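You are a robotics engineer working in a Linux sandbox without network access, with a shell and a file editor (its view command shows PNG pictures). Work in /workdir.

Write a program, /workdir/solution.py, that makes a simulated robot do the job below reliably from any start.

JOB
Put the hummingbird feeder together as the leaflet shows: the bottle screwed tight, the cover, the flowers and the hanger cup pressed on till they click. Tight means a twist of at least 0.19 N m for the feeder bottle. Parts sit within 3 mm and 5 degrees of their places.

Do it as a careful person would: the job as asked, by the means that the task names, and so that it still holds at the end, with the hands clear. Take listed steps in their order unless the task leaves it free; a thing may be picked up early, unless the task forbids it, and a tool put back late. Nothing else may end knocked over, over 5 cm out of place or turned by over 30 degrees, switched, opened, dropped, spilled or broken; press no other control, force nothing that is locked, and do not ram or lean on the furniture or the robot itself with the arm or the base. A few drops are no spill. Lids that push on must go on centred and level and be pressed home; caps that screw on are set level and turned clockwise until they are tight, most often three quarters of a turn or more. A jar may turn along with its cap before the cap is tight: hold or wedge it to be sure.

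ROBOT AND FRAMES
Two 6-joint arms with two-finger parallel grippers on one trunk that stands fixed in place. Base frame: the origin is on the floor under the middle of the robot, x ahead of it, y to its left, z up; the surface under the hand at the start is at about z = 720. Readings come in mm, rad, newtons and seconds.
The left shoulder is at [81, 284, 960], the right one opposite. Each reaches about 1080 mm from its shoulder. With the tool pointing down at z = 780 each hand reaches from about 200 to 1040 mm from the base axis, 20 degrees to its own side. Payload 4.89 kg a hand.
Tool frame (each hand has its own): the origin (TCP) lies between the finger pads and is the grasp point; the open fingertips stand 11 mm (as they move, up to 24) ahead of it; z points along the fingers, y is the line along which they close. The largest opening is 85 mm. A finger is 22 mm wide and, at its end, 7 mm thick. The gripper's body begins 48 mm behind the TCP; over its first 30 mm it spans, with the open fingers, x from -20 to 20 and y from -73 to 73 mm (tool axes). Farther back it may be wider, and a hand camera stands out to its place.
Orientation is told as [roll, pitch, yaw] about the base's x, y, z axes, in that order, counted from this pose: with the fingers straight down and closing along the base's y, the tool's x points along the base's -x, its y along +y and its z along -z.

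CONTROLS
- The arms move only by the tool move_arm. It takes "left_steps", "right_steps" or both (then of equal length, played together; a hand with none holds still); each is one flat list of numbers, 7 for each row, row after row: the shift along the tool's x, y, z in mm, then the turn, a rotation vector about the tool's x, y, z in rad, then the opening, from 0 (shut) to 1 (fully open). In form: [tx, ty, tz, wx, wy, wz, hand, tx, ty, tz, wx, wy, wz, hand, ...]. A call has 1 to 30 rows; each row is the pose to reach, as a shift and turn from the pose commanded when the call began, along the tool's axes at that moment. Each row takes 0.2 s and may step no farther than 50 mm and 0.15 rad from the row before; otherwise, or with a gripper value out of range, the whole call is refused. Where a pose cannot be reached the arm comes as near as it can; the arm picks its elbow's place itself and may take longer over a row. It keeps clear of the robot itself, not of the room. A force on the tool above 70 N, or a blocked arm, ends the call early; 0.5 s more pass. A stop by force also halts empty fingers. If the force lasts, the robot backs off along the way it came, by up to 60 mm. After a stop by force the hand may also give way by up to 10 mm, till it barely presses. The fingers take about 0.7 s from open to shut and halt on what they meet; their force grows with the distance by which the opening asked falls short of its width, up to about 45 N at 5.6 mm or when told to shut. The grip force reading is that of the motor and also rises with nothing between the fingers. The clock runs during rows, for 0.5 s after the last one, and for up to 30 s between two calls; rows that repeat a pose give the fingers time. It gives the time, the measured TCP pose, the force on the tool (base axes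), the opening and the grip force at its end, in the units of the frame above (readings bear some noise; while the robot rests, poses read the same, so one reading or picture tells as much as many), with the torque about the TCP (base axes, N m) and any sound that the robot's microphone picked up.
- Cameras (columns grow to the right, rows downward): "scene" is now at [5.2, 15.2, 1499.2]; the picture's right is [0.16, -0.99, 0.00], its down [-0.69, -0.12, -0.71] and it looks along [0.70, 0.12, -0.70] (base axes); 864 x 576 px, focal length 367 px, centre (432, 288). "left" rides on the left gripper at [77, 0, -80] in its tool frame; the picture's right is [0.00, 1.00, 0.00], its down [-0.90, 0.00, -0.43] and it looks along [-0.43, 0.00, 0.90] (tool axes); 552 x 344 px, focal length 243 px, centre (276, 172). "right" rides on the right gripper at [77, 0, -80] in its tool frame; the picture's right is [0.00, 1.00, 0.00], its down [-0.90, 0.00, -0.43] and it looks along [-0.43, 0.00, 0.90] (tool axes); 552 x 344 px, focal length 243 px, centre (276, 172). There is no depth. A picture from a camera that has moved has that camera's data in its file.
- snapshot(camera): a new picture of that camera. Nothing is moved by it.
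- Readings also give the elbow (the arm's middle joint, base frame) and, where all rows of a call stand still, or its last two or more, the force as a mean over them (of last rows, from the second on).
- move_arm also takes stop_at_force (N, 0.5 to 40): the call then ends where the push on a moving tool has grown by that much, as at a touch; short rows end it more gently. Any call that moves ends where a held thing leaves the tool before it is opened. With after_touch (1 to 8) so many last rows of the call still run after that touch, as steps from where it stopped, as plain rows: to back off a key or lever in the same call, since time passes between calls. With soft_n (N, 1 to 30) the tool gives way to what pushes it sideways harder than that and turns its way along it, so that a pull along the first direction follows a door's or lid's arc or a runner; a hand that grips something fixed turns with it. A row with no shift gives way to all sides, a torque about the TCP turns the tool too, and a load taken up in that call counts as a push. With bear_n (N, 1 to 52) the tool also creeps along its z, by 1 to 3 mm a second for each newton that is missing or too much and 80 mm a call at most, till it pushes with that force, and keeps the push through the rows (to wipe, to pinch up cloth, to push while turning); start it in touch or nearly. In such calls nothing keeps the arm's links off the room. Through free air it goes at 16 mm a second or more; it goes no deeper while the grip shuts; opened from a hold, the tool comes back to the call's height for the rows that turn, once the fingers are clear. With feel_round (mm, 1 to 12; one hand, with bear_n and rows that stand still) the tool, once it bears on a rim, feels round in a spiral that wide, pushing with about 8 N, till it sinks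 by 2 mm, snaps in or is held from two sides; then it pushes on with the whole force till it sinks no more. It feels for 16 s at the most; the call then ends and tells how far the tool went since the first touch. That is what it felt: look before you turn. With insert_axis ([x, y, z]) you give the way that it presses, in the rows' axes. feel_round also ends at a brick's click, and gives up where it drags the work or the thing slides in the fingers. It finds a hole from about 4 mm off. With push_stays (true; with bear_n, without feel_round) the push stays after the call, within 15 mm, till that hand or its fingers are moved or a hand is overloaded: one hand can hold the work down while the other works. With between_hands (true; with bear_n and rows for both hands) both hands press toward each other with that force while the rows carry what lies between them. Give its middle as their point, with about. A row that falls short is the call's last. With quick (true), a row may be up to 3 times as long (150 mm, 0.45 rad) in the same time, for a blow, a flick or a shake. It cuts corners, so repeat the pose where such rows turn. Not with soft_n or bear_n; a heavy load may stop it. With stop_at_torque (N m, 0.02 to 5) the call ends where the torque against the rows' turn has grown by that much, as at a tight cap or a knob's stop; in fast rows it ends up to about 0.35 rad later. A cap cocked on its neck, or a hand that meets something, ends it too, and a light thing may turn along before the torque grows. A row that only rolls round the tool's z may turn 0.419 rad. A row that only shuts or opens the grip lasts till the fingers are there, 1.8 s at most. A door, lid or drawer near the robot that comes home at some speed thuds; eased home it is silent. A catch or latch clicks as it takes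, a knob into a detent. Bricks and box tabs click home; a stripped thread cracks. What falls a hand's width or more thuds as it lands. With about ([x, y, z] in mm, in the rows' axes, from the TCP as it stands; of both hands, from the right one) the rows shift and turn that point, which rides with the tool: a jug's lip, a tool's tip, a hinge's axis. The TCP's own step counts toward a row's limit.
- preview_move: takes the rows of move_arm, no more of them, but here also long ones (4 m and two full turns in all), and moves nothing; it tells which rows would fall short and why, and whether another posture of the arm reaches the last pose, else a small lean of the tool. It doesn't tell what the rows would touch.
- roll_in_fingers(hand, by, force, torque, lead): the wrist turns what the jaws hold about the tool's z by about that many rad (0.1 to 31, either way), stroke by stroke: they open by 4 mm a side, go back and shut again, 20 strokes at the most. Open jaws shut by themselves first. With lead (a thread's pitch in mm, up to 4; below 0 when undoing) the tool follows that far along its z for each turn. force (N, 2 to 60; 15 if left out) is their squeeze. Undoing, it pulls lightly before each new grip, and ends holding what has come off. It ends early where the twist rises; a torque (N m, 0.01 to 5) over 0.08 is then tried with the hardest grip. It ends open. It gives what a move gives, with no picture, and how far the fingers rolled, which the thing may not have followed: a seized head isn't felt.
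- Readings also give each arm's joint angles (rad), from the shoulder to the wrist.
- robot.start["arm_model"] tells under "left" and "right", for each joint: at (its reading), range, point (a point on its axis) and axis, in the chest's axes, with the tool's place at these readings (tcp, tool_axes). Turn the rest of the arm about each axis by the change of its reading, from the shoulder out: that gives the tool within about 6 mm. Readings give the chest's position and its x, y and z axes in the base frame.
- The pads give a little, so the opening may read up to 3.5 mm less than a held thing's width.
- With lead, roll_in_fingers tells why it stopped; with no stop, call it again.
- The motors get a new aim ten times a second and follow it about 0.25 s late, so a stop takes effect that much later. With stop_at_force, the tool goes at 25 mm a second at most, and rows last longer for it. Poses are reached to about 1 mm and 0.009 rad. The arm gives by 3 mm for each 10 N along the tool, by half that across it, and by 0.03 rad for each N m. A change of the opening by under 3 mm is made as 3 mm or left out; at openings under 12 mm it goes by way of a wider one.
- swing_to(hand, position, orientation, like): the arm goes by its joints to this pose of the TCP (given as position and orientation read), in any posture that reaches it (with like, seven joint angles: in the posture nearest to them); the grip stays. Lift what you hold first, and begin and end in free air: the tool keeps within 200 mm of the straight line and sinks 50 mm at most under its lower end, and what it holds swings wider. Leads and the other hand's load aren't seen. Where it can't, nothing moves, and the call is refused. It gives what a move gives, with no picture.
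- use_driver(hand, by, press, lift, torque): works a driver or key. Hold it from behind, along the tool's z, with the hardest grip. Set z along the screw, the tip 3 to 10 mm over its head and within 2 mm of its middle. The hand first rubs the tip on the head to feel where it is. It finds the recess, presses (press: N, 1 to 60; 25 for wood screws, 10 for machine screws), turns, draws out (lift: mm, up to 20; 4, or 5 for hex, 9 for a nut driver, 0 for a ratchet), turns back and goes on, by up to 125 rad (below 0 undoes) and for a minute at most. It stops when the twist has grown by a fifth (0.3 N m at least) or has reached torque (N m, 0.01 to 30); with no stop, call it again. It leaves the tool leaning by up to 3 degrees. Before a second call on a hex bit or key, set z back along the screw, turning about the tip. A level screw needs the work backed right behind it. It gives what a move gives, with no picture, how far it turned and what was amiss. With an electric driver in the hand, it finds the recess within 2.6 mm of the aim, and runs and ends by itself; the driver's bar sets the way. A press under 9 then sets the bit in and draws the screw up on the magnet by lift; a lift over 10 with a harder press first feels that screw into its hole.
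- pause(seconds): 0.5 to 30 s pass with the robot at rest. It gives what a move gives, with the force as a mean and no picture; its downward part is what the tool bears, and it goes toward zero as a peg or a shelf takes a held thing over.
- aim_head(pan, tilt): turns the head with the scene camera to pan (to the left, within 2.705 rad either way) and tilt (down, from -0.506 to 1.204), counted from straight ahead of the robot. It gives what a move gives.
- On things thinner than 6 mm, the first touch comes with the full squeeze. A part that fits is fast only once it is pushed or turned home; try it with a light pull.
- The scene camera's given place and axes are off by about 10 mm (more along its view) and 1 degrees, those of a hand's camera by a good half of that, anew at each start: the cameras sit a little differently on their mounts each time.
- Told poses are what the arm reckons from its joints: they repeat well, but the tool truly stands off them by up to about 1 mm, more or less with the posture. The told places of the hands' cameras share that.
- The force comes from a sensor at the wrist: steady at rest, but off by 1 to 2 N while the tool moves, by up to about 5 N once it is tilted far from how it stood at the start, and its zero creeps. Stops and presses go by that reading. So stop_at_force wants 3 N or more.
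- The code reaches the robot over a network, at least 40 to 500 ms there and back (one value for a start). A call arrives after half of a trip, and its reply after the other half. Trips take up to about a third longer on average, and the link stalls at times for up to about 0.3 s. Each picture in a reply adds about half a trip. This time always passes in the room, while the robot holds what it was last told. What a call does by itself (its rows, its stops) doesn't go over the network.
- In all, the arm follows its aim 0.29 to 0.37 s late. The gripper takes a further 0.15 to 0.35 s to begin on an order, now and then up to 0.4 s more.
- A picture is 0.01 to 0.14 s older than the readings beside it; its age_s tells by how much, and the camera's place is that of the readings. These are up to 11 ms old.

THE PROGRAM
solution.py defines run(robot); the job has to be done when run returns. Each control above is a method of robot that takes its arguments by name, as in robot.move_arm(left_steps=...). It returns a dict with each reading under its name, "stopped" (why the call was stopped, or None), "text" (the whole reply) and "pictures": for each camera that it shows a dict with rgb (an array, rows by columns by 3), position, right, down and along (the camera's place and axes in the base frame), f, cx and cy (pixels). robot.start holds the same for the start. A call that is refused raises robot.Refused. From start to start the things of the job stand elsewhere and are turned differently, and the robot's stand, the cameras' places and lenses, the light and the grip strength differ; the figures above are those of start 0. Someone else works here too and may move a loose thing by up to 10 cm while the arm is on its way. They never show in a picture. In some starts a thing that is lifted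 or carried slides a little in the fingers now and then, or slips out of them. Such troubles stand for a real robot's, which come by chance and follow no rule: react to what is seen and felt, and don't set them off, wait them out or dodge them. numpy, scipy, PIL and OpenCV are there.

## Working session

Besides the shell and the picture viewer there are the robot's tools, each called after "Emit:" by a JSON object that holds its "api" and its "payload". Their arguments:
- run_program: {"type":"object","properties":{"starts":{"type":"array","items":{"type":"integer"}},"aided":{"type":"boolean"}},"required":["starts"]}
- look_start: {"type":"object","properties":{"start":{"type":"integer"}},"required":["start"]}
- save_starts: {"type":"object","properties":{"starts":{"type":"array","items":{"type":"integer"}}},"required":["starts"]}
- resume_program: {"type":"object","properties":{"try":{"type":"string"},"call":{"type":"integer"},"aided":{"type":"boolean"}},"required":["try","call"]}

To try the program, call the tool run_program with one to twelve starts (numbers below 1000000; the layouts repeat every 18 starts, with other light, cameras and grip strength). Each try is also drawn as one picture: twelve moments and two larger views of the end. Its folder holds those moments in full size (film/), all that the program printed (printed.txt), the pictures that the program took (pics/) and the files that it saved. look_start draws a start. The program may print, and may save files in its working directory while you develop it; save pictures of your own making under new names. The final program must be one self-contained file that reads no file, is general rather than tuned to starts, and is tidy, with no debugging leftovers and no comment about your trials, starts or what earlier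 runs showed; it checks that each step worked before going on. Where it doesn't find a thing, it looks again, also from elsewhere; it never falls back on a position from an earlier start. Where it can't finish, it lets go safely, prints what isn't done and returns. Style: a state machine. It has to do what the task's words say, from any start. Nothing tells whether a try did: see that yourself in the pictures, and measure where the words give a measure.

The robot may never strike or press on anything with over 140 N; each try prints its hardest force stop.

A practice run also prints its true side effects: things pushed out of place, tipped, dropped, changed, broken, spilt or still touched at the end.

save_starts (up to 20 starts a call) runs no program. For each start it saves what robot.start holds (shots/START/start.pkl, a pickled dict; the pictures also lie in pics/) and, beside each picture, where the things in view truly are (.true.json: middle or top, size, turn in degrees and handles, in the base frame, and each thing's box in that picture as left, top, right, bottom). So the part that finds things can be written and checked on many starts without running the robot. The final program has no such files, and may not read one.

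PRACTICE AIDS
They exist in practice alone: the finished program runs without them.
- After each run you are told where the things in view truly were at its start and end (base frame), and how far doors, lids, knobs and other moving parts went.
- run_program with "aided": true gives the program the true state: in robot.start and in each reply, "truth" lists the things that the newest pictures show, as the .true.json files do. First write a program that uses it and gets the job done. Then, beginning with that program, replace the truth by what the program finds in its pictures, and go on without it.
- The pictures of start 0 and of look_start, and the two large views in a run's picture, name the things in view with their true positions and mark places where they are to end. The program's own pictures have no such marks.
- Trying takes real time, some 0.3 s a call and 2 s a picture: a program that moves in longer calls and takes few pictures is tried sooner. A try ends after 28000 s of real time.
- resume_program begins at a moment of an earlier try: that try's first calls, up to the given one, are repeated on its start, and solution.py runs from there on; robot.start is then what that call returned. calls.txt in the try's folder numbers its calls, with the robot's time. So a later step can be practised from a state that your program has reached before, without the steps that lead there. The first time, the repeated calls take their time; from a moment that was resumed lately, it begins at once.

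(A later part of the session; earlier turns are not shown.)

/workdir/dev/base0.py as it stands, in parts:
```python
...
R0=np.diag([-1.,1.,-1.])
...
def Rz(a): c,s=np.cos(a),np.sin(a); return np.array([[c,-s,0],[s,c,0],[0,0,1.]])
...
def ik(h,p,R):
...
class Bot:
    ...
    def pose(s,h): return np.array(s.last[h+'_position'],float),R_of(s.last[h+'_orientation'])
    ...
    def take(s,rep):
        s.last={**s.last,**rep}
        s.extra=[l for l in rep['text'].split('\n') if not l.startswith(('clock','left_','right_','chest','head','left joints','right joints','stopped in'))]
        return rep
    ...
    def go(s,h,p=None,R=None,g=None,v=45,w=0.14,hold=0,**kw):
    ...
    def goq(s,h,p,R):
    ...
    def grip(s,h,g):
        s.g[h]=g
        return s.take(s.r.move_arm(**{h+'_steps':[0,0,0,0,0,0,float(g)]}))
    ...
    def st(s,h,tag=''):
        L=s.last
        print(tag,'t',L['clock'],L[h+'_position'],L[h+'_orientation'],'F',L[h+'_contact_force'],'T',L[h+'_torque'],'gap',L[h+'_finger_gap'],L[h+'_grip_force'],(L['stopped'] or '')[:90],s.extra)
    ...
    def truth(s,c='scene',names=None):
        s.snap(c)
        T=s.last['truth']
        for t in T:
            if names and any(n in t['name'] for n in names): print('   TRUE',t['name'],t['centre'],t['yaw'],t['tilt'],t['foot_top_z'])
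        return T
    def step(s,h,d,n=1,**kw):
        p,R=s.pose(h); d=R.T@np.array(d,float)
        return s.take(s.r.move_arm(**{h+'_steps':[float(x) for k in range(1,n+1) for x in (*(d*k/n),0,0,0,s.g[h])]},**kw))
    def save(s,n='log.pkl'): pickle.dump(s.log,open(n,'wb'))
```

```bash
cd /workdir; tail -2 runs/006_start8/calls.txt; cat dev/base0.py > solution.py; cat >> solution.py <<'E'
def get(T,n): return [t for t in T if n in t['name']]
def frame(z,x):
    z=np.array(z,float); z/=np.linalg.norm(z); x=np.array(x,float); x-=z*(x@z); x/=np.linalg.norm(x)
    return np.stack([x,np.cross(z,x),z],1)
def run(robot):
    b=Bot(robot); h='right'; Z=np.array([0,0,1.])
    S=np.array([573,99,0.])
    a=np.radians(11-90); ax=np.array([np.cos(a),np.sin(a),0])
    g=np.array([737,33,748])+35*ax
    R=frame(-ax-Z,Z)
    b.go(h,b.pose(h)[0]+[0,0,50],g=.9)
    b.goq(h,g+[0,0,130]-30*R[:,2],R); b.go(h,g-60*R[:,2]); b.truth(h,['bottle'])
    b.go(h,g,v=10,stop_at_force=6); b.st(h,'down'); b.grip(h,0); b.st(h,'grip')
    b.go(h,g+[0,0,200]); b.truth(h,['bottle']); b.st(h)
    az=np.radians(60); u=np.array([np.cos(az),np.sin(az),0])
    R=frame(u-Z,-Z)
    b.goq(h,S+[0,0,930],R); b.truth(h,['bottle']); b.truth('scene',['bottle']); b.st(h)
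    b.go(h,S+[0,0,895]); b.truth(h,['bottle'])
    b.go(h,S+[0,0,860],v=2,stop_at_force=4); b.st(h,'touch'); b.truth(h,['bottle'])
    for k in range(3): b.step(h,[0,0,-1]); b.st(h)
    b.truth(h,['bottle'])
    b.step(h,[0,0,3])
    b.grip(h,.9); b.st(h,'open'); b.truth(h,['bottle'])
    b.go(h,b.pose(h)[0]-70*R[:,2]); b.go(h,b.pose(h)[0]+[0,0,50]); b.truth(h,['bottle'])
    b.goq(h,S+[0,0,980],R0); b.truth(h,['bottle'])
    b.save()
E
```

```text
48 64.8 s move_arm
49 64.9 s snapshot
```

Emit:
{"api": "resume_program", "payload": {"try": "runs/006_start8", "call": 62, "aided": true}}

```text
refused: call: 1 to 49 in that try
```

Emit:
{"api": "resume_program", "payload": {"try": "runs/006_start8", "call": 49, "aided": true}}

```text
start 8: the program ran to its end; ended at 102 s after 29 calls; force stops 0; side effects: none; picture: runs/007_start8/film.png
truly, at the start (base frame, mm): feeder dish middle [678.0, 305.0, 733.0], turned 107.0 degrees; feeder cover middle [910.0, 396.0, 736.0], turned 71.0 degrees; feeder flower middle [883.0, 41.0, 732.0], turned 91.0 degrees; feeder flower middle [739.0, -87.0, 732.0], turned 47.0 degrees; feeder flower middle [1022.0, 233.0, 732.0], turned 122.0 degrees; feeder flower middle [886.0, -94.0, 732.0], turned 55.0 degrees; feeder bottle middle [737.0, 33.0, 748.0], turned 11.0 degrees; hanger cup middle [855.0, 532.0, 744.0], turned -114.0 degrees; flower block middle [825.0, -15.0, 729.0], turned -90.0 degrees
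truly, at the end (base frame, mm): feeder dish middle [572.0, 97.0, 733.0], turned 105.0 degrees; feeder cover middle [572.0, 97.0, 756.0], turned 70.0 degrees; feeder flower middle [883.0, 41.0, 732.0], turned 91.0 degrees; feeder flower middle [535.0, 80.0, 754.0], turned 72.0 degrees; feeder flower middle [1022.0, 233.0, 732.0], turned 122.0 degrees; feeder flower middle [886.0, -94.0, 732.0], turned 55.0 degrees; feeder bottle middle [572.0, 97.0, 843.0], turned -130.0 degrees; hanger cup middle [855.0, 532.0, 744.0], turned -114.0 degrees; flower block middle [825.0, -15.0, 729.0], turned -90.0 degrees
   TRUE feeder bottle [737.0, 33.0, 748.0] 11.0 90 [716.0, 780.0]
   TRUE bottle block [960.0, 30.0, 732.0] -90.0 0 [720.0, 744.0]
down t 75.1 [743.6, -1.1, 747.9] [-0.002, 0.778, -1.384] F [0.2, 0.0, 0.1] T [0.04, 0.03, 0.01] gap 76.6 0.1  []
grip t 77.2 [743.7, -1.2, 748.2] [0.0, 0.778, -1.384] F [-0.2, 0.0, 0.0] T [0.04, 0.0, -0.02] gap 55.1 54.0  []
   TRUE feeder bottle [737.0, 33.0, 947.0] 11.0 90 [915.0, 979.0]
   TRUE bottle block [960.0, 30.0, 732.0] -90.0 0 [720.0, 744.0]
 t 78.8 [743.7, -1.7, 947.2] [-0.001, 0.777, -1.384] F [0.3, 0.6, -0.6] T [-0.02, 0.04, 0.03] gap 55.1 54.3  ['taken']
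   TRUE feeder bottle [572.0, 97.0, 890.0] -131.0 1 [809.0, 970.0]
   TRUE bottle block [960.0, 30.0, 732.0] -90.0 0 [720.0, 744.0]
   TRUE feeder bottle [572.0, 97.0, 889.0] -131.0 1 [809.0, 970.0]
   TRUE bottle block [960.0, 30.0, 732.0] -90.0 0 [720.0, 744.0]
 t 86.0 [573.2, 98.8, 930.5] [0.0, -0.784, 1.047] F [2.0, 0.3, -0.6] T [0.03, 0.17, 0.16] gap 55.1 52.8  ['taken']
   TRUE feeder bottle [572.0, 97.0, 854.0] -131.0 1 [773.0, 934.0]
   TRUE bottle block [960.0, 30.0, 732.0] -90.0 0 [720.0, 744.0]
touch t 88.7 [573.3, 99.0, 890.3] [0.003, -0.783, 1.045] F [1.2, 0.3, -1.1] T [0.09, 0.08, 0.09] gap 55.1 52.7 stopped in row 5 (right hand): the force on the tool changed by as much as was asked; the  []
   TRUE feeder bottle [572.0, 97.0, 849.0] -131.0 1 [769.0, 930.0]
   TRUE bottle block [960.0, 30.0, 732.0] -90.0 0 [720.0, 744.0]
 t 89.6 [573.3, 99.0, 889.3] [0.002, -0.783, 1.045] F [1.5, 1.3, -1.2] T [-0.01, 0.11, 0.06] gap 55.1 52.9  []
 t 90.5 [573.2, 99.0, 888.0] [0.002, -0.783, 1.045] F [1.3, 1.5, -0.9] T [-0.05, 0.1, 0.02] gap 55.1 52.3  []
 t 91.4 [573.2, 99.1, 888.0] [0.003, -0.783, 1.045] F [1.3, 1.7, -1.0] T [-0.05, 0.1, 0.01] gap 55.1 52.7  []
   TRUE feeder bottle [572.0, 98.0, 847.0] -131.0 1 [767.0, 928.0]
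   TRUE bottle block [960.0, 30.0, 732.0] -90.0 0 [720.0, 744.0]
open t 93.8 [573.3, 99.0, 889.9] [0.002, -0.783, 1.045] F [1.7, 0.7, -0.8] T [0.05, 0.13, 0.11] gap 76.6 0.0  []
   TRUE feeder bottle [572.0, 97.0, 843.0] -130.0 0 [763.0, 923.0]
   TRUE bottle block [960.0, 30.0, 732.0] -90.0 0 [720.0, 744.0]
   TRUE feeder bottle [572.0, 97.0, 843.0] -130.0 0 [763.0, 923.0]
   TRUE feeder bottle [572.0, 97.0, 843.0] -130.0 0 [763.0, 923.0]
```

```bash
cd /workdir; tail -1 runs/007_start8/calls.txt; cat dev/base0.py > solution.py; cat >> solution.py <<'E'
def run(robot):
    b=Bot(robot); h='right'; Z=np.array([0,0,1.])
    S=np.array([572,97,0.])
    b.goq(h,S+[0,0,980],Rz(2.6)@R0)
    b.go(h,S+[0,0,887],v=15,stop_at_force=6); b.st(h,'down'); b.grip(h,0); b.st(h,'grip')
    b.truth(h,['bottle ','r bottle','dish'])
    for k in range(16):
        b.take(robot.move_arm(right_steps=[x for i in (1,2,3,3,3) for x in (0,0,0,0,0,.11*i,0)],bear_n=6,stop_at_torque=.3)); b.st(h,'turn')
        if k%3==2: b.truth('scene',['r bottle','dish'])
        if b.last['stopped']: break
    b.truth('scene',['r bottle','dish'])
    b.save()
E
```

```text
78 101.8 s snapshot
```

Emit:
{"api": "resume_program", "payload": {"try": "runs/007_start8", "call": 78, "aided": true}}

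```text
start 8: the program ran to its end; ended at 139 s after 26 calls; force stops 0; side effects: hf cover is still touched; picture: runs/008_start8/film.png
truly, at the start (base frame, mm): feeder dish middle [678.0, 305.0, 733.0], turned 107.0 degrees; feeder cover middle [910.0, 396.0, 736.0], turned 71.0 degrees; feeder flower middle [883.0, 41.0, 732.0], turned 91.0 degrees; feeder flower middle [739.0, -87.0, 732.0], turned 47.0 degrees; feeder flower middle [1022.0, 233.0, 732.0], turned 122.0 degrees; feeder flower middle [886.0, -94.0, 732.0], turned 55.0 degrees; feeder bottle middle [737.0, 33.0, 748.0], turned 11.0 degrees; hanger cup middle [855.0, 532.0, 744.0], turned -114.0 degrees; flower block middle [825.0, -15.0, 729.0], turned -90.0 degrees
truly, at the end (base frame, mm): feeder dish middle [572.0, 98.0, 733.0], turned 79.0 degrees; feeder cover middle [572.0, 98.0, 756.0], turned 44.0 degrees; feeder flower middle [883.0, 41.0, 732.0], turned 91.0 degrees; feeder flower middle [531.0, 99.0, 754.0], turned 46.0 degrees; feeder flower middle [1022.0, 233.0, 732.0], turned 122.0 degrees; feeder bottle middle [610.0, 380.0, 747.0], turned 149.0 degrees; hanger cup middle [855.0, 532.0, 744.0], turned -114.0 degrees; flower block middle [825.0, -15.0, 729.0], turned -90.0 degrees; bottle block middle [960.0, 30.0, 732.0], turned -90.0 degrees
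.6, 852.8] [-0.002, -0.005, 1.608] F [0.7, 0.4, 0.5] T [-0.05, 0.08, 0.02] gap 0.0 39.2  []
   TRUE feeder dish [573.0, 99.0, 733.0] 105.0 0 [720.0, 746.0]
   TRUE feeder bottle [610.0, 380.0, 747.0] 149.0 91 [707.0, 788.0]
turn t 119.3 [572.1, 97.4, 841.5] [0.0, -0.005, 1.276] F [0.4, 0.0, 0.3] T [0.01, 0.05, 0.01] gap 0.0 39.5  []
turn t 120.9 [571.9, 97.4, 830.8] [0.004, -0.002, 0.953] F [1.2, 0.6, 0.0] T [-0.07, 0.18, 0.02] gap 0.0 39.2  []
turn t 122.6 [571.8, 97.9, 818.8] [0.003, -0.002, 0.62] F [0.5, -0.1, 0.7] T [0.01, 0.06, 0.01] gap 0.0 39.7  []
   TRUE feeder dish [573.0, 99.0, 733.0] 105.0 0 [720.0, 746.0]
   TRUE feeder bottle [610.0, 380.0, 747.0] 149.0 91 [707.0, 788.0]
turn t 124.4 [571.7, 97.7, 810.1] [0.003, 0.0, 0.286] F [0.7, 0.4, 0.1] T [-0.05, 0.1, 0.01] gap 0.0 39.7  []
turn t 126.1 [571.9, 97.8, 797.9] [0.004, -0.002, -0.038] F [1.5, 0.5, 0.9] T [-0.08, 0.21, 0.01] gap 0.0 39.7  []
turn t 127.7 [571.8, 97.8, 787.2] [0.004, 0.0, -0.374] F [1.3, 0.4, 0.7] T [-0.07, 0.18, 0.01] gap 0.0 39.2  []
   TRUE feeder dish [573.0, 99.0, 733.0] 105.0 0 [720.0, 746.0]
   TRUE feeder bottle [610.0, 380.0, 747.0] 149.0 91 [707.0, 788.0]
turn t 129.5 [571.9, 97.8, 776.2] [0.003, 0.0, -0.7] F [0.7, 0.6, 0.9] T [-0.09, 0.11, 0.03] gap 0.0 40.0  []
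turn t 131.2 [571.9, 97.7, 774.4] [0.005, 0.001, -1.033] F [1.8, 0.5, 4.2] T [-0.06, 0.17, 0.01] gap 0.0 44.5  []
turn t 132.8 [572.1, 97.9, 774.5] [0.005, 0.005, -1.36] F [1.3, 1.1, 7.2] T [-0.09, 0.08, 0.04] gap 0.0 44.9  []
   TRUE feeder dish [571.0, 99.0, 733.0] 101.0 0 [720.0, 746.0]
   TRUE feeder bottle [610.0, 380.0, 747.0] 149.0 91 [707.0, 788.0]
turn t 134.6 [571.6, 97.5, 774.8] [0.002, 0.009, -1.693] F [0.8, -0.2, 6.0] T [-0.09, 0.15, 0.04] gap 0.0 45.2  []
turn t 136.3 [571.8, 97.9, 775.2] [-0.002, 0.011, -2.019] F [0.0, 0.8, 7.6] T [0.03, 0.2, 0.04] gap 0.0 41.2  []
turn t 137.9 [572.1, 97.8, 773.5] [-0.004, 0.004, -2.353] F [0.2, -0.3, 4.2] T [0.01, 0.05, 0.03] gap 0.0 44.6  []
   TRUE feeder dish [571.0, 98.0, 733.0] 81.0 0 [720.0, 746.0]
   TRUE feeder bottle [610.0, 380.0, 747.0] 149.0 91 [707.0, 788.0]
turn t 139.1 [572.1, 97.3, 773.5] [-0.005, 0.004, -2.456] F [0.1, 1.9, 6.1] T [-0.13, 0.15, 0.05] gap 0.0 45.1  ['right hand out of reach, approached as far as the arm can: row 2 (row 2: joint 6 at its end (1 is at the shoulder); short by 0.0 mm and 0.105 rad)']
   TRUE feeder dish [572.0, 98.0, 733.0] 79.0 0 [720.0, 746.0]
   TRUE feeder bottle [610.0, 380.0, 747.0] 149.0 91 [707.0, 788.0]
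```

```bash
cd /workdir; head -8 runs/008_start8/printed.txt | cut -c1-220; head -8 runs/008_start8/calls.txt; tail -28 runs/008_start8/calls.txt | head -8;  python3 -c "
import pickle,numpy as np,cv2
from PIL import Image
L=pickle.load(open('runs/007_start8/log.pkl','rb'))
ims=[l['pic']['rgb'] for l in L if l['cam']!='scene']
print(len(ims))
Image.fromarray(np.vstack([np.hstack([ims[i] for i in k]) for k in ((0,1,2),(3,6,8))])).save('/tmp/a.png')
"
```

```text
down t 110.5 [572.0, 97.1, 887.5] [0.0, -0.003, 2.597] F [0.7, 0.1, 0.6] T [-0.02, 0.09, 0.01] gap 76.6 0.1  []
grip t 112.4 [572.0, 97.1, 887.6] [0.0, -0.003, 2.597] F [0.6, 0.3, 0.7] T [-0.06, 0.06, 0.02] gap 0.0 39.2  []
   TRUE feeder dish [573.0, 99.0, 733.0] 105.0 0 [720.0, 746.0]
   TRUE feeder bottle [610.0, 380.0, 747.0] 149.0 91 [707.0, 788.0]
   TRUE bottle block [960.0, 30.0, 732.0] -90.0 0 [720.0, 744.0]
turn t 114.1 [572.3, 97.5, 875.3] [-0.002, -0.006, 2.267] F [0.9, 0.2, 0.9] T [-0.02, 0.14, 0.01] gap 0.0 40.0  []
turn t 115.8 [572.0, 97.2, 863.5] [0.0, -0.005, 1.943] F [0.7, 1.4, 0.7] T [-0.2, 0.1, 0.01] gap 0.0 39.6  []
turn t 117.5 [572.3, 97.6, 852.8] [-0.002, -0.005, 1.608] F [0.7, 0.4, 0.5] T [-0.05, 0.08, 0.02] gap 0.0 39.2  []
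1 4.7 s move_arm
2 6.3 s move_arm
3 6.4 s snapshot
4 8.8 s move_arm
5 10.3 s move_arm
6 11.2 s move_arm
7 11.2 s snapshot
8 13.1 s move_arm
77 101.5 s move_arm
78 101.6 s snapshot
79 106.1 s move_arm
80 110.5 s move_arm
81 112.4 s move_arm
82 112.4 s snapshot
83 114.1 s move_arm
84 115.8 s move_arm
9
```

View /tmp/a.png

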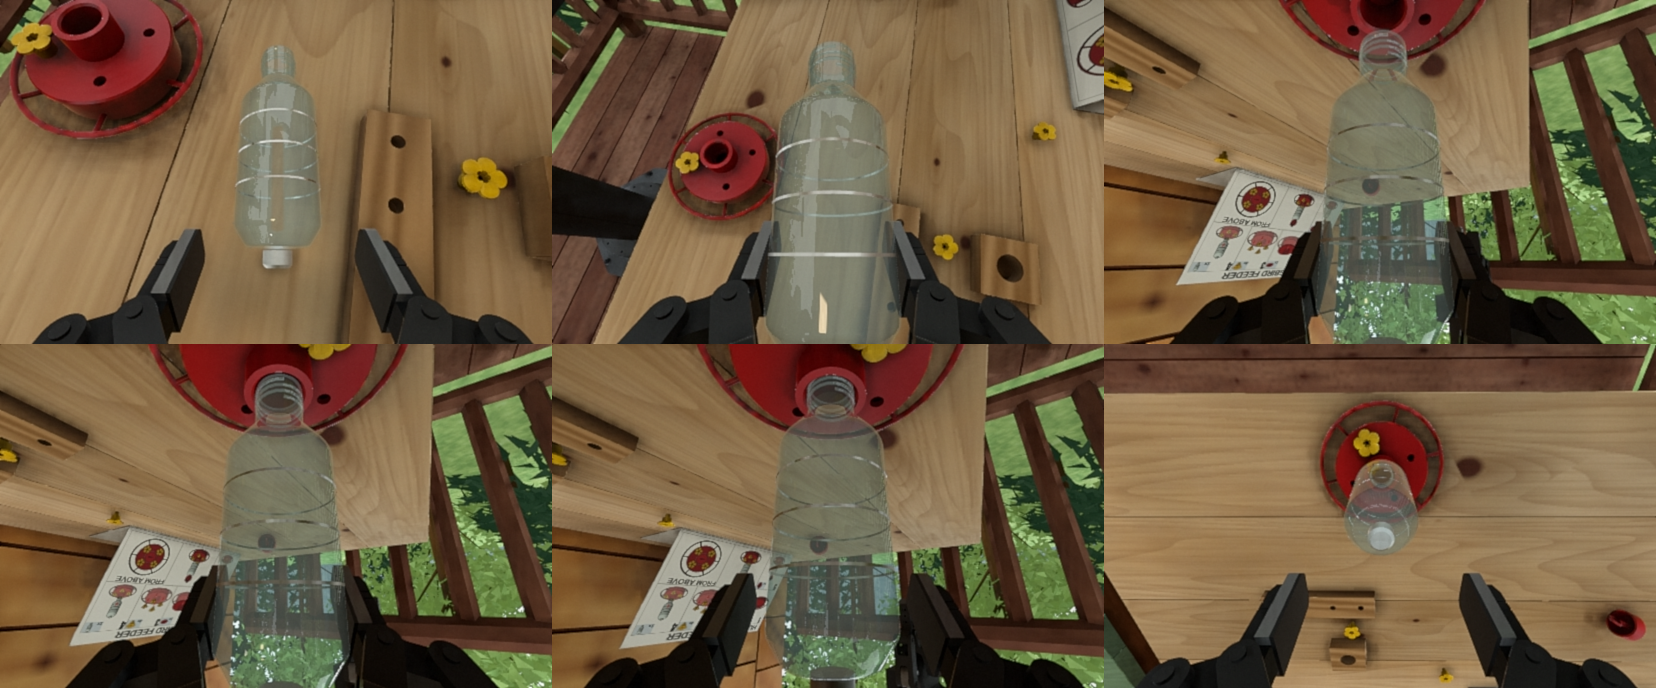

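View /workdir/runs/008_start8/film.png

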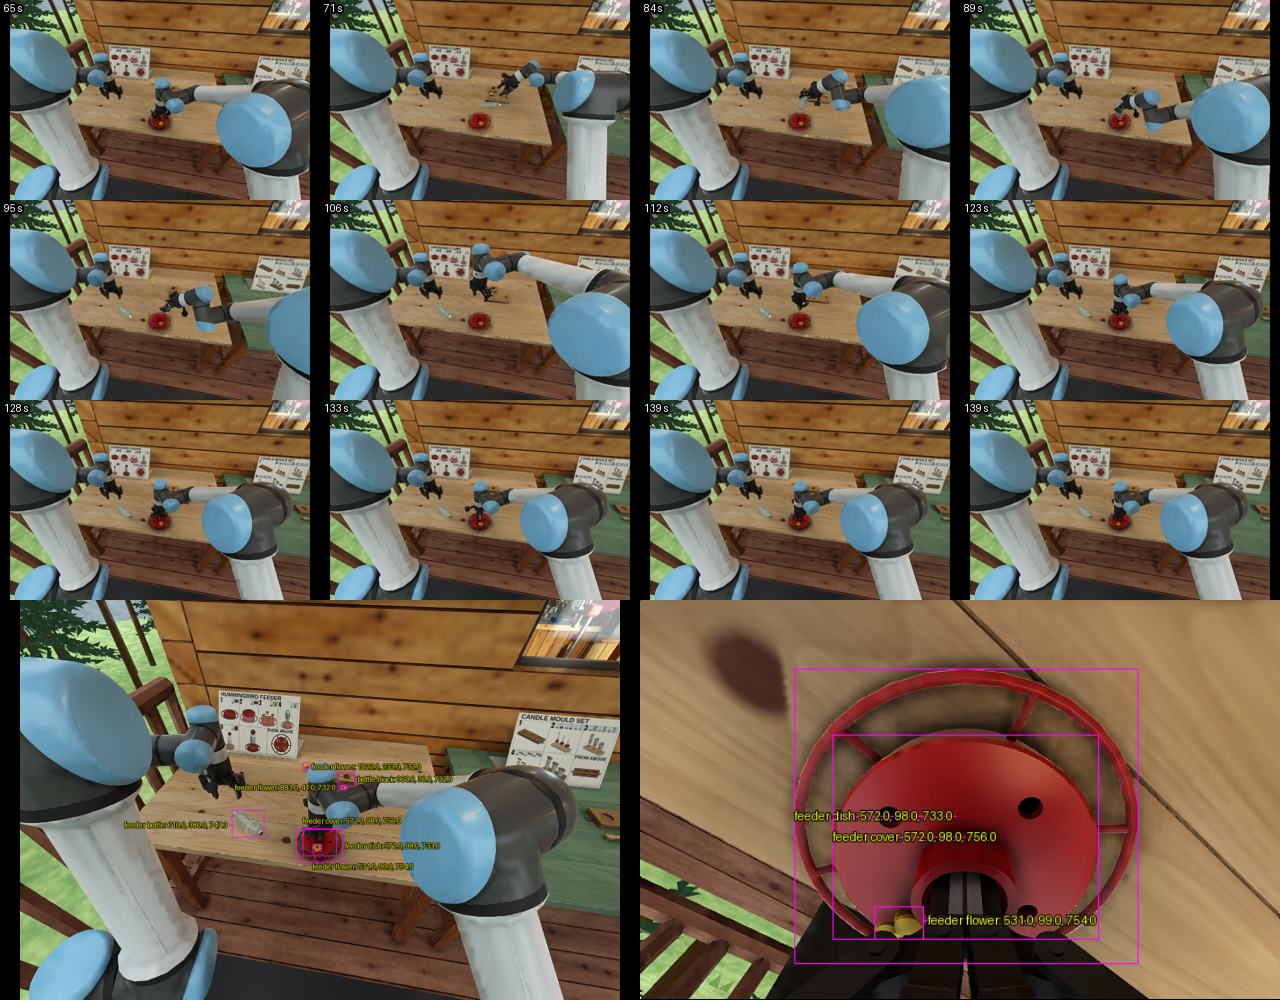

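```bash
cd /workdir; grep -E ' 8[56]\.' runs/007_start8/calls.txt; cat dev/base0.py > solution.py; cat >> solution.py <<'E'
def get(T,n): return [t for t in T if n in t['name']]
def run(robot):
    b=Bot(robot); h='right'; Z=np.array([0,0,1.]); b.g[h]=0
    T=b.truth('scene',['r bottle','dish']); S=np.array(get(T,'dish')[0]['centre'])*[1,1,0]; B=np.array(get(T,'r bottle')[0]['centre'])*[1,1,0]
    p,R=b.pose(h); p=p+S-B
    for off in ([3,0,0],[0,-3,0],[0,0,0]):
        p[2]=897; b.go(h,p+off); b.step(h,[0,0,-20],n=10,stop_at_force=5); b.st(h,'touch')
        b.take(robot.move_arm(right_steps=[0]*7*3,bear_n=8,feel_round=5,insert_axis=list(R.T@-Z))); b.st(h,'feel')
        b.truth('scene',['r bottle','dish'])
        if any(off): b.step(h,[0,0,20],n=4)
    b.grip(h,.9); b.st(h,'open')
    b.go(h,b.pose(h)[0]-70*R[:,2]); b.go(h,b.pose(h)[0]+[0,0,50]); S=np.array(get(b.truth('scene',['r bottle','dish']),'dish')[0]['centre'])*[1,1,0]
    b.goq(h,S+[0,0,980],Rz(2.6)@R0)
    b.go(h,S+[0,0,887],v=15,stop_at_force=6); b.st(h,'down'); b.grip(h,0); b.st(h,'grip')
    if b.last[h+'_finger_gap']<40: return
    b.truth(h,['r bottle','dish'])
    for k in range(14):
        b.take(robot.move_arm(right_steps=[x for i in (1,2,3,3,3) for x in (0,0,0,0,0,.11*i,0)],bear_n=6,stop_at_torque=.3)); b.st(h,'turn')
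        if k%3==2: b.truth('scene',['r bottle','dish'])
        if b.last['stopped']: break
    b.truth('scene',['r bottle','dish'])
    b.save()
E
```

```text
59 86.0 s move_arm
60 86.1 s snapshot
61 86.2 s snapshot
```

Emit:
{"api": "resume_program", "payload": {"try": "runs/007_start8", "call": 59, "aided": true}}

```text
start 8: the program ran to its end; ended at 187 s after 43 calls; force stops 0; side effects: hf bottle is still touched; picture: runs/009_start8/film.png
truly, at the start (base frame, mm): feeder dish middle [678.0, 305.0, 733.0], turned 107.0 degrees; feeder cover middle [910.0, 396.0, 736.0], turned 71.0 degrees; feeder flower middle [883.0, 41.0, 732.0], turned 91.0 degrees; feeder flower middle [739.0, -87.0, 732.0], turned 47.0 degrees; feeder flower middle [1022.0, 233.0, 732.0], turned 122.0 degrees; feeder flower middle [886.0, -94.0, 732.0], turned 55.0 degrees; feeder bottle middle [737.0, 33.0, 748.0], turned 11.0 degrees; hanger cup middle [855.0, 532.0, 744.0], turned -114.0 degrees; flower block middle [825.0, -15.0, 729.0], turned -90.0 degrees
truly, at the end (base frame, mm): feeder dish middle [577.0, 95.0, 733.0], turned 105.0 degrees; feeder cover middle [577.0, 95.0, 756.0], turned 69.0 degrees; feeder flower middle [539.0, 78.0, 754.0], turned 71.0 degrees; feeder flower middle [1022.0, 233.0, 732.0], turned 122.0 degrees; feeder flower middle [886.0, -94.0, 732.0], turned 55.0 degrees; feeder bottle middle [577.0, 95.0, 840.0], turned -35.0 degrees; hanger cup middle [855.0, 532.0, 744.0], turned -114.0 degrees; flower block middle [825.0, -15.0, 729.0], turned -90.0 degrees; bottle block middle [960.0, 30.0, 732.0], turned -90.0 degrees
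rip t 163.3 [576.9, 94.8, 887.3] [-0.004, 0.003, 2.599] F [0.5, 0.8, 2.8] T [-0.15, 0.08, 0.01] gap 55.1 54.4  []
   TRUE feeder dish [577.0, 95.0, 733.0] 106.0 0 [720.0, 746.0]
   TRUE feeder bottle [577.0, 95.0, 843.0] -130.0 0 [763.0, 923.0]
turn t 165.1 [577.0, 94.9, 887.1] [-0.003, 0.002, 2.272] F [0.4, 0.2, 6.7] T [-0.15, 0.21, 0.06] gap 55.1 54.1  []
turn t 166.8 [577.2, 94.7, 886.9] [-0.004, 0.002, 1.939] F [0.9, 0.6, 7.6] T [-0.23, 0.26, 0.05] gap 55.1 53.8  []
turn t 168.5 [577.4, 94.8, 886.7] [-0.003, 0.002, 1.614] F [1.3, -0.2, 5.0] T [-0.01, 0.24, 0.07] gap 55.1 53.7  []
   TRUE feeder dish [577.0, 95.0, 733.0] 106.0 0 [720.0, 746.0]
   TRUE feeder bottle [577.0, 95.0, 843.0] 173.0 0 [763.0, 923.0]
turn t 170.3 [577.8, 94.8, 886.5] [-0.004, 0.002, 1.283] F [0.6, -0.4, 6.3] T [-0.05, 0.2, 0.04] gap 55.1 53.7  []
turn t 172.0 [577.7, 94.6, 886.3] [-0.003, 0.0, 0.948] F [2.1, 0.4, 4.2] T [-0.06, 0.08, 0.0] gap 55.1 53.9  []
turn t 173.7 [577.9, 94.5, 886.0] [-0.004, 0.002, 0.616] F [1.1, 1.1, 4.8] T [-0.21, 0.23, 0.06] gap 55.1 54.3  []
   TRUE feeder dish [577.0, 95.0, 733.0] 106.0 0 [720.0, 746.0]
   TRUE feeder bottle [577.0, 95.0, 842.0] 116.0 0 [762.0, 922.0]
turn t 175.4 [577.6, 94.2, 886.0] [-0.003, 0.002, 0.288] F [0.4, 0.1, 6.1] T [-0.13, 0.19, 0.06] gap 55.1 54.1  []
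turn t 177.1 [577.6, 94.4, 885.8] [-0.003, -0.001, -0.04] F [1.5, -1.0, 6.3] T [-0.19, 0.41, 0.05] gap 55.1 54.5  []
turn t 178.8 [577.6, 94.0, 885.6] [-0.002, -0.002, -0.365] F [0.0, 0.0, 6.7] T [-0.14, 0.31, 0.05] gap 55.1 54.5  []
   TRUE feeder dish [577.0, 94.0, 733.0] 105.0 0 [720.0, 746.0]
   TRUE feeder bottle [577.0, 95.0, 841.0] 60.0 0 [761.0, 921.0]
turn t 180.6 [577.5, 94.2, 885.3] [0.0, -0.002, -0.702] F [1.6, 0.6, 4.2] T [-0.14, 0.41, 0.04] gap 55.1 54.2  []
turn t 182.2 [577.5, 94.1, 885.1] [-0.002, 0.0, -1.028] F [1.2, -0.3, 6.3] T [-0.06, 0.29, 0.04] gap 55.1 54.7  []
turn t 183.9 [577.4, 94.3, 884.9] [-0.002, 0.0, -1.36] F [1.0, -0.1, 4.5] T [-0.09, 0.21, 0.03] gap 55.1 54.4  []
   TRUE feeder dish [577.0, 95.0, 733.0] 105.0 0 [720.0, 746.0]
   TRUE feeder bottle [577.0, 95.0, 841.0] 3.0 0 [761.0, 921.0]
turn t 185.7 [577.0, 94.2, 884.7] [-0.002, 0.0, -1.693] F [0.7, -0.3, 6.2] T [-0.1, 0.28, 0.06] gap 55.1 54.1  []
turn t 187.3 [576.9, 94.3, 884.5] [-0.002, 0.0, -2.016] F [0.1, -1.5, 6.0] T [0.03, 0.25, 0.04] gap 55.1 54.9  []
   TRUE feeder dish [577.0, 95.0, 733.0] 105.0 0 [720.0, 746.0]
   TRUE feeder bottle [577.0, 95.0, 840.0] -35.0 0 [760.0, 920.0]
```

```bash
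cd /workdir; head -22 runs/009_start8/printed.txt | cut -c1-420 | sed 's/stopped in row.*was a//'
```

```text
   TRUE feeder dish [573.0, 99.0, 733.0] 105.0 0 [720.0, 746.0]
   TRUE feeder bottle [572.0, 98.0, 895.0] -130.0 2 [813.0, 976.0]
touch t 89.3 [577.5, 99.7, 887.5] [0.007, -0.782, 1.039] F [1.8, 0.6, -0.3] T [0.07, 0.09, 0.12] gap 55.1 53.5 sked; the  []
feel t 101.1 [581.6, 97.9, 878.6] [-0.004, -0.75, 1.051] F [1.2, 0.5, 0.3] T [-0.03, 0.05, 0.02] gap 55.1 52.8 stopped in row 3 (right hand): it sank and bears again, or is held from two sides; the com ['the right tool went since the first touch: [4.3, -1.7, -8.7]']
   TRUE feeder dish [580.0, 96.0, 733.0] 105.0 0 [720.0, 746.0]
   TRUE feeder bottle [580.0, 96.0, 843.0] -131.0 0 [763.0, 923.0]
touch t 106.4 [574.6, 96.0, 878.6] [-0.002, -0.752, 1.05] F [1.8, 1.0, 2.4] T [0.14, 0.1, 0.12] gap 55.1 52.7  []
feel t 123.2 [579.7, 94.0, 878.7] [-0.002, -0.754, 1.049] F [1.9, 2.3, 3.8] T [0.05, 0.16, 0.06] gap 55.1 53.1  ['the right tool went since the first touch: [5.1, -2.0, 0.0]']
   TRUE feeder dish [578.0, 93.0, 733.0] 106.0 0 [720.0, 746.0]
   TRUE feeder bottle [578.0, 92.0, 843.0] -130.0 0 [763.0, 923.0]
touch t 128.7 [574.0, 99.1, 878.6] [-0.002, -0.752, 1.049] F [1.1, -0.1, 0.1] T [0.02, 0.13, 0.09] gap 55.1 53.4 sked; the []
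feel t 145.9 [578.8, 96.7, 878.7] [0.0, -0.756, 1.05] F [1.5, 2.5, 4.5] T [-0.03, 0.22, 0.05] gap 55.1 52.9  ['the right tool went since the first touch: [4.6, -2.4, 0.0]']
   TRUE feeder dish [577.0, 95.0, 733.0] 106.0 0 [720.0, 746.0]
   TRUE feeder bottle [577.0, 95.0, 843.0] -130.0 0 [763.0, 923.0]
open t 148.4 [578.8, 96.6, 878.8] [-0.002, -0.754, 1.05] F [1.5, 0.9, 0.2] T [-0.07, 0.16, 0.08] gap 76.6 0.1  []
   TRUE feeder dish [577.0, 95.0, 733.0] 106.0 0 [720.0, 746.0]
   TRUE feeder bottle [577.0, 95.0, 843.0] -130.0 0 [763.0, 923.0]
down t 161.2 [576.9, 94.7, 887.0] [-0.004, 0.002, 2.599] F [0.6, 0.9, 0.0] T [-0.14, 0.08, 0.01] gap 76.6 0.2  []
grip t 163.3 [576.9, 94.8, 887.3] [-0.004, 0.003, 2.599] F [0.5, 0.8, 2.8] T [-0.15, 0.08, 0.01] gap 55.1 54.4  []
   TRUE feeder dish [577.0, 95.0, 733.0] 106.0 0 [720.0, 746.0]
   TRUE feeder bottle [577.0, 95.0, 843.0] -130.0 0 [763.0, 923.0]
turn t 165.1 [577.0, 94.9, 887.1] [-0.003, 0.002, 2.272] F [0.4, 0.2, 6.7] T [-0.15, 0.21, 0.06] gap 55.1 54.1  []
```

```bash
cd /workdir; tail -1 runs/009_start8/calls.txt; cat dev/base0.py > solution.py; cat >> solution.py <<'E'
def get(T,n): return [t for t in T if n in t['name']]
def frame(z,x):
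    z=np.array(z,float); z/=np.linalg.norm(z); x=np.array(x,float); x-=z*(x@z); x/=np.linalg.norm(x)
    return np.stack([x,np.cross(z,x),z],1)
def run(robot):
    b=Bot(robot); h='right'; Z=np.array([0,0,1.]); b.g[h]=0
    T=b.truth('scene',['r bottle','dish'])
    if b.last[h+'_finger_gap']<40: return
    b.step(h,[0,0,2]); b.grip(h,.9); b.goq(h,b.pose(h)[0],Rz(2.6)@R0); b.grip(h,0); b.st(h,'grip')
    for k in range(22):
        b.take(robot.move_arm(right_steps=[x for i in (1,2,3,3,3) for x in (0,0,0,0,0,.07*i,0)],bear_n=15,stop_at_torque=.3)); b.st(h,'turn')
        if k%3==2 or b.last[h+'_torque'][2]>.12: b.truth('scene',['r bottle','dish'])
        if b.last['stopped'] or b.last[h+'_torque'][2]>.3: break
    b.take(robot.pause(seconds=1)); b.st(h)
    b.step(h,[0,0,5]); b.grip(h,.9); b.st(h); b.go(h,b.pose(h)[0]+[0,0,80]); 
    S=np.array(get(b.truth('scene',['r bottle','dish']),'dish')[0]['centre'])*[1,1,0]
    b.goq(h,np.array([550,-300,960.]),R0)
    h='left'
    a=np.radians(-114); ax=np.array([np.cos(a),np.sin(a),0])
    g=np.array([855,532,744])-5*ax
    R=frame(-ax-Z,Z); print(ik(h,g,R))
    b.save()
E
```

```text
102 187.4 s snapshot
```

Emit:
{"api": "resume_program", "payload": {"try": "runs/009_start8", "call": 102, "aided": true}}

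```text
start 8: the program ran to its end; ended at 249 s after 42 calls; force stops 0; side effects: none; picture: runs/010_start8/film.png
truly, at the start (base frame, mm): feeder dish middle [678.0, 305.0, 733.0], turned 107.0 degrees; feeder cover middle [910.0, 396.0, 736.0], turned 71.0 degrees; feeder flower middle [883.0, 41.0, 732.0], turned 91.0 degrees; feeder flower middle [739.0, -87.0, 732.0], turned 47.0 degrees; feeder flower middle [1022.0, 233.0, 732.0], turned 122.0 degrees; feeder flower middle [886.0, -94.0, 732.0], turned 55.0 degrees; feeder bottle middle [737.0, 33.0, 748.0], turned 11.0 degrees; hanger cup middle [855.0, 532.0, 744.0], turned -114.0 degrees; flower block middle [825.0, -15.0, 729.0], turned -90.0 degrees
truly, at the end (base frame, mm): feeder dish middle [577.0, 95.0, 733.0], turned 104.0 degrees; feeder cover middle [577.0, 95.0, 756.0], turned 69.0 degrees; feeder flower middle [883.0, 41.0, 732.0], turned 91.0 degrees; feeder flower middle [540.0, 78.0, 754.0], turned 71.0 degrees; feeder flower middle [1022.0, 233.0, 732.0], turned 122.0 degrees; feeder flower middle [886.0, -94.0, 732.0], turned 55.0 degrees; feeder bottle middle [577.0, 95.0, 837.0], turned 60.0 degrees; hanger cup middle [855.0, 532.0, 744.0], turned -114.0 degrees
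7.0, 95.0, 839.0] -143.0 0 [759.0, 919.0]
turn t 217.1 [577.5, 94.6, 881.9] [0.002, 0.002, 0.498] F [-1.3, -2.1, 16.0] T [-0.18, 0.31, 0.05] gap 55.4 54.2  []
turn t 218.8 [577.5, 94.7, 881.8] [0.002, -0.002, 0.29] F [-0.3, 0.0, 15.6] T [0.11, 0.21, 0.05] gap 55.4 54.3  []
turn t 220.5 [577.3, 94.8, 881.8] [0.002, -0.004, 0.084] F [0.2, -0.1, 15.1] T [0.11, 0.3, 0.06] gap 55.4 54.6  []
   TRUE feeder dish [577.0, 95.0, 733.0] 105.0 0 [720.0, 746.0]
   TRUE feeder bottle [577.0, 95.0, 839.0] -179.0 0 [759.0, 919.0]
turn t 222.3 [577.5, 94.9, 881.6] [0.001, -0.002, -0.131] F [-0.5, -1.8, 15.7] T [-0.13, 0.04, 0.04] gap 55.4 54.3  []
turn t 223.9 [577.5, 94.8, 881.5] [0.004, -0.002, -0.337] F [-0.4, 0.3, 15.5] T [-0.15, 0.04, 0.05] gap 55.4 54.1  []
turn t 225.6 [577.6, 94.8, 881.4] [0.003, -0.002, -0.55] F [0.6, 0.1, 15.1] T [-0.16, 0.22, 0.04] gap 55.4 53.8  []
   TRUE feeder dish [577.0, 95.0, 733.0] 105.0 0 [720.0, 746.0]
   TRUE feeder bottle [577.0, 95.0, 838.0] 144.0 0 [758.0, 918.0]
turn t 227.4 [577.7, 94.9, 881.2] [0.004, -0.002, -0.756] F [-0.5, 0.8, 14.7] T [-0.16, -0.02, 0.04] gap 55.4 53.7  []
turn t 229.1 [577.6, 94.9, 881.1] [0.004, -0.002, -0.972] F [-0.3, 1.1, 14.6] T [-0.25, 0.27, 0.04] gap 55.4 54.6  []
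turn t 230.7 [577.7, 94.9, 880.9] [0.004, -0.002, -1.178] F [0.4, 0.4, 14.6] T [-0.13, 0.11, 0.05] gap 55.4 53.9  []
   TRUE feeder dish [577.0, 95.0, 733.0] 104.0 0 [720.0, 746.0]
   TRUE feeder bottle [577.0, 95.0, 838.0] 109.0 0 [758.0, 918.0]
turn t 232.5 [577.8, 94.9, 880.8] [0.004, 0.0, -1.392] F [0.0, 0.8, 13.1] T [-0.12, 0.05, 0.05] gap 55.4 54.0  []
turn t 234.2 [577.7, 94.9, 880.7] [0.004, 0.0, -1.601] F [-0.7, 0.6, 14.8] T [-0.17, 0.19, 0.04] gap 55.4 54.4  []
turn t 235.8 [577.8, 94.8, 880.5] [0.002, 0.0, -1.806] F [0.0, 1.7, 14.2] T [-0.28, 0.05, 0.04] gap 55.4 54.2  []
   TRUE feeder dish [577.0, 95.0, 733.0] 104.0 0 [720.0, 746.0]
   TRUE feeder bottle [577.0, 95.0, 837.0] 72.0 0 [757.0, 917.0]
turn t 237.6 [577.7, 94.8, 880.4] [0.003, 0.002, -2.018] F [-0.3, 1.1, 15.6] T [-0.26, 0.28, 0.03] gap 55.4 54.5  []
 t 239.2 [577.7, 94.8, 880.4] [0.003, 0.002, -2.018] F [-0.3, 0.7, 15.2] T [-0.2, 0.26, 0.03] gap 55.4 53.9  []
 t 241.8 [577.7, 94.8, 880.4] [0.003, 0.002, -2.018] F [0.6, 0.7, 0.1] T [-0.1, 0.1, -0.01] gap 77.2 0.1  []
   TRUE feeder dish [577.0, 95.0, 733.0] 104.0 0 [720.0, 746.0]
   TRUE feeder bottle [577.0, 95.0, 837.0] 60.0 0 [757.0, 917.0]
[-0.13038724  1.06484408  1.3661759   2.91216067  2.2181742  -2.28429736]
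```

```bash
cd /workdir; cat runs/010_start8/printed.txt | cut -c1-220 | sed 's/stopped in row.*was a//' | head -n -22
```

```text
   TRUE feeder dish [577.0, 95.0, 733.0] 105.0 0 [720.0, 746.0]
   TRUE feeder bottle [577.0, 95.0, 840.0] -35.0 0 [760.0, 920.0]
grip t 200.1 [577.1, 94.2, 883.4] [0.003, 0.004, 2.594] F [1.0, 0.8, 0.6] T [-0.12, 0.12, 0.0] gap 55.4 54.1  []
turn t 201.8 [577.3, 94.4, 883.3] [0.005, 0.003, 2.391] F [-0.9, -2.1, 14.0] T [-0.11, 0.36, 0.06] gap 55.4 54.4  []
turn t 203.5 [577.3, 94.4, 883.1] [0.005, 0.004, 2.184] F [-2.0, -1.9, 15.5] T [-0.19, 0.25, 0.04] gap 55.4 54.1  []
turn t 205.1 [577.3, 94.4, 883.0] [0.003, 0.004, 1.972] F [-1.1, -1.9, 14.6] T [-0.15, 0.31, 0.06] gap 55.4 54.3  []
   TRUE feeder dish [577.0, 95.0, 733.0] 105.0 0 [720.0, 746.0]
   TRUE feeder bottle [577.0, 95.0, 840.0] -71.0 0 [760.0, 920.0]
turn t 206.9 [577.4, 94.5, 882.9] [0.004, 0.003, 1.762] F [-1.3, -1.6, 14.3] T [-0.2, 0.29, 0.05] gap 55.4 54.6  []
turn t 208.6 [577.4, 94.5, 882.7] [0.003, 0.004, 1.546] F [-1.6, -2.4, 14.6] T [-0.07, 0.22, 0.04] gap 55.4 54.3  []
turn t 210.2 [577.4, 94.5, 882.6] [0.004, 0.003, 1.34] F [-1.4, -2.1, 13.8] T [-0.12, 0.25, 0.05] gap 55.4 54.1  []
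   TRUE feeder dish [577.0, 95.0, 733.0] 104.0 0 [720.0, 746.0]
   TRUE feeder bottle [577.0, 95.0, 839.0] -107.0 0 [759.0, 919.0]
turn t 212.0 [577.5, 94.5, 882.3] [0.004, 0.004, 1.128] F [-1.2, -2.3, 16.4] T [-0.17, 0.35, 0.05] gap 55.4 54.6  []
turn t 213.7 [577.5, 94.5, 882.2] [0.004, 0.004, 0.921] F [-1.1, -1.8, 14.4] T [-0.17, 0.29, 0.06] gap 55.4 53.8  []
turn t 215.4 [577.3, 94.5, 882.1] [0.002, 0.0, 0.714] F [0.7, -1.3, 14.4] T [-0.2, 0.27, 0.06] gap 55.4 54.5  []
   TRUE feeder dish [577.0, 95.0, 733.0] 104.0 0 [720.0, 746.0]
   TRUE feeder bottle [577.0, 95.0, 839.0] -143.0 0 [759.0, 919.0]
turn t 217.1 [577.5, 94.6, 881.9] [0.002, 0.002, 0.498] F [-1.3, -2.1, 16.0] T [-0.18, 0.31, 0.05] gap 55.4 54.2  []
turn t 218.8 [577.5, 94.7, 881.8] [0.002, -0.002, 0.29] F [-0.3, 0.0, 15.6] T [0.11, 0.21, 0.05] gap 55.4 54.3  []
turn t 220.5 [577.3, 94.8, 881.8] [0.002, -0.004, 0.084] F [0.2, -0.1, 15.1] T [0.11, 0.3, 0.06] gap 55.4 54.6  []
   TRUE feeder dish [577.0, 95.0, 733.0] 105.0 0 [720.0, 746.0]
```

```bash
cd /workdir; tail -1 runs/010_start8/calls.txt; cat dev/base0.py > solution.py; cat >> solution.py <<'E'
def get(T,n): return [t for t in T if n in t['name']]
def run(robot):
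    b=Bot(robot); h='right'; Z=np.array([0,0,1.]); b.g[h]=.9
    S=np.array(get(b.truth('scene',['r bottle','dish']),'dish')[0]['centre'])*[1,1,0]
    b.goq(h,S+[0,0,980],Rz(2.6)@R0); b.go(h,S+[0,0,880],v=15,stop_at_force=6)
    done=False
    for s in range(3):
        b.grip(h,0); b.st(h,'grip')
        if b.last[h+'_finger_gap']<40: return
        for k in range(22):
            b.take(robot.move_arm(right_steps=[x for i in (1,2,3,3,3) for x in (0,0,0,0,0,.07*i,0)],bear_n=20,stop_at_torque=.3))
            if k%5==4 or b.last[h+'_torque'][2]>.09: b.st(h,'turn')
            if b.last[h+'_torque'][2]>.12: b.truth('scene',['r bottle','dish'])
            if b.last['stopped'] or b.last[h+'_torque'][2]>.3: done=True; break
        b.take(robot.pause(seconds=1)); b.st(h)
        b.step(h,[0,0,6]); b.grip(h,.9)
        if done: break
        b.goq(h,b.pose(h)[0],Rz(2.6)@R0)
    b.st(h); b.go(h,b.pose(h)[0]+[0,0,80]); 
    S=np.array(get(b.truth('scene',['r bottle','dish']),'dish')[0]['centre'])*[1,1,0]
    b.goq(h,np.array([550,-300,960.]),R0)
    b.save()
E
```

```text
144 249.4 s move_arm
```

Emit:
{"api": "resume_program", "payload": {"try": "runs/010_start8", "call": 144, "aided": true}}

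```text
start 8: the program ran to its end; ended at 424 s after 114 calls; force stops 0; side effects: none; picture: runs/011_start8/film.png
truly, at the start (base frame, mm): feeder dish middle [678.0, 305.0, 733.0], turned 107.0 degrees; feeder cover middle [910.0, 396.0, 736.0], turned 71.0 degrees; feeder flower middle [883.0, 41.0, 732.0], turned 91.0 degrees; feeder flower middle [739.0, -87.0, 732.0], turned 47.0 degrees; feeder flower middle [1022.0, 233.0, 732.0], turned 122.0 degrees; feeder flower middle [886.0, -94.0, 732.0], turned 55.0 degrees; feeder bottle middle [737.0, 33.0, 748.0], turned 11.0 degrees; hanger cup middle [855.0, 532.0, 744.0], turned -114.0 degrees; flower block middle [825.0, -15.0, 729.0], turned -90.0 degrees
truly, at the end (base frame, mm): feeder dish middle [579.0, 96.0, 733.0], turned -110.0 degrees; feeder cover middle [579.0, 96.0, 756.0], turned -173.0 degrees; feeder flower middle [883.0, 41.0, 732.0], turned 91.0 degrees; feeder flower middle [611.0, 71.0, 754.0], turned -171.0 degrees; feeder flower middle [1022.0, 233.0, 732.0], turned 122.0 degrees; feeder flower middle [886.0, -94.0, 732.0], turned 55.0 degrees; feeder bottle middle [579.0, 96.0, 831.0], turned -13.0 degrees; hanger cup middle [855.0, 532.0, 744.0], turned -114.0 degrees
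-0.33] F [-0.1, 0.1, 21.5] T [-0.21, 0.22, 0.21] gap 55.1 54.6  []
   TRUE feeder dish [579.0, 96.0, 733.0] -24.0 0 [720.0, 746.0]
   TRUE feeder bottle [579.0, 96.0, 831.0] 84.0 0 [751.0, 911.0]
turn t 392.1 [578.9, 95.5, 875.5] [0.005, -0.004, -0.542] F [2.3, 1.1, 18.9] T [-0.24, 0.4, 0.21] gap 55.1 54.7  []
   TRUE feeder dish [579.0, 96.0, 733.0] -35.0 0 [720.0, 746.0]
   TRUE feeder bottle [579.0, 96.0, 831.0] 72.0 0 [751.0, 911.0]
turn t 393.9 [579.0, 95.5, 875.5] [0.005, 0.0, -0.751] F [0.5, 1.2, 20.0] T [-0.29, 0.35, 0.21] gap 55.1 54.5  []
   TRUE feeder dish [579.0, 96.0, 733.0] -45.0 0 [720.0, 746.0]
   TRUE feeder bottle [579.0, 96.0, 831.0] 60.0 0 [751.0, 911.0]
turn t 395.7 [579.2, 95.5, 875.5] [0.005, 0.0, -0.961] F [2.9, 0.4, 19.3] T [-0.14, 0.43, 0.2] gap 55.1 55.2  []
   TRUE feeder dish [579.0, 96.0, 733.0] -56.0 0 [720.0, 746.0]
   TRUE feeder bottle [579.0, 96.0, 831.0] 48.0 0 [751.0, 911.0]
turn t 397.5 [579.1, 95.7, 875.5] [0.005, 0.002, -1.173] F [2.9, 0.9, 19.2] T [-0.14, 0.34, 0.21] gap 55.1 54.5  []
   TRUE feeder dish [579.0, 96.0, 733.0] -67.0 0 [720.0, 746.0]
   TRUE feeder bottle [579.0, 96.0, 831.0] 35.0 0 [751.0, 911.0]
turn t 399.3 [579.3, 95.9, 875.4] [0.005, 0.003, -1.379] F [2.1, 0.0, 21.3] T [-0.06, 0.19, 0.21] gap 55.1 54.0  []
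   TRUE feeder dish [579.0, 96.0, 733.0] -78.0 0 [720.0, 746.0]
   TRUE feeder bottle [579.0, 96.0, 831.0] 24.0 0 [751.0, 911.0]
turn t 401.1 [579.1, 95.2, 875.4] [0.005, 0.005, -1.59] F [0.0, -0.2, 19.4] T [-0.11, 0.31, 0.2] gap 55.1 54.4  []
   TRUE feeder dish [579.0, 96.0, 733.0] -89.0 0 [720.0, 746.0]
   TRUE feeder bottle [579.0, 96.0, 831.0] 11.0 0 [751.0, 911.0]
turn t 402.8 [579.4, 96.0, 875.4] [0.003, 0.005, -1.806] F [0.9, 0.1, 19.5] T [-0.17, 0.03, 0.21] gap 55.1 54.2  []
   TRUE feeder dish [579.0, 96.0, 733.0] -100.0 0 [720.0, 746.0]
   TRUE feeder bottle [579.0, 96.0, 831.0] -1.0 0 [751.0, 911.0]
turn t 404.6 [579.4, 96.5, 875.2] [0.003, 0.007, -2.009] F [1.3, 1.3, 18.7] T [0.02, 0.14, 0.22] gap 55.1 54.8  []
   TRUE feeder dish [579.0, 96.0, 733.0] -110.0 0 [720.0, 746.0]
   TRUE feeder bottle [579.0, 96.0, 831.0] -12.0 0 [751.0, 911.0]
 t 406.3 [579.4, 96.5, 875.2] [0.003, 0.005, -2.011] F [1.5, 1.0, 18.5] T [0.06, 0.16, 0.19] gap 55.1 54.4  []
 t 417.1 [578.6, 95.5, 875.7] [0.003, -0.004, 2.6] F [0.8, 0.1, -0.3] T [0.0, 0.12, 0.0] gap 76.9 0.0  []
   TRUE feeder dish [579.0, 96.0, 733.0] -110.0 0 [720.0, 746.0]
   TRUE feeder bottle [579.0, 96.0, 831.0] -13.0 0 [751.0, 911.0]
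```

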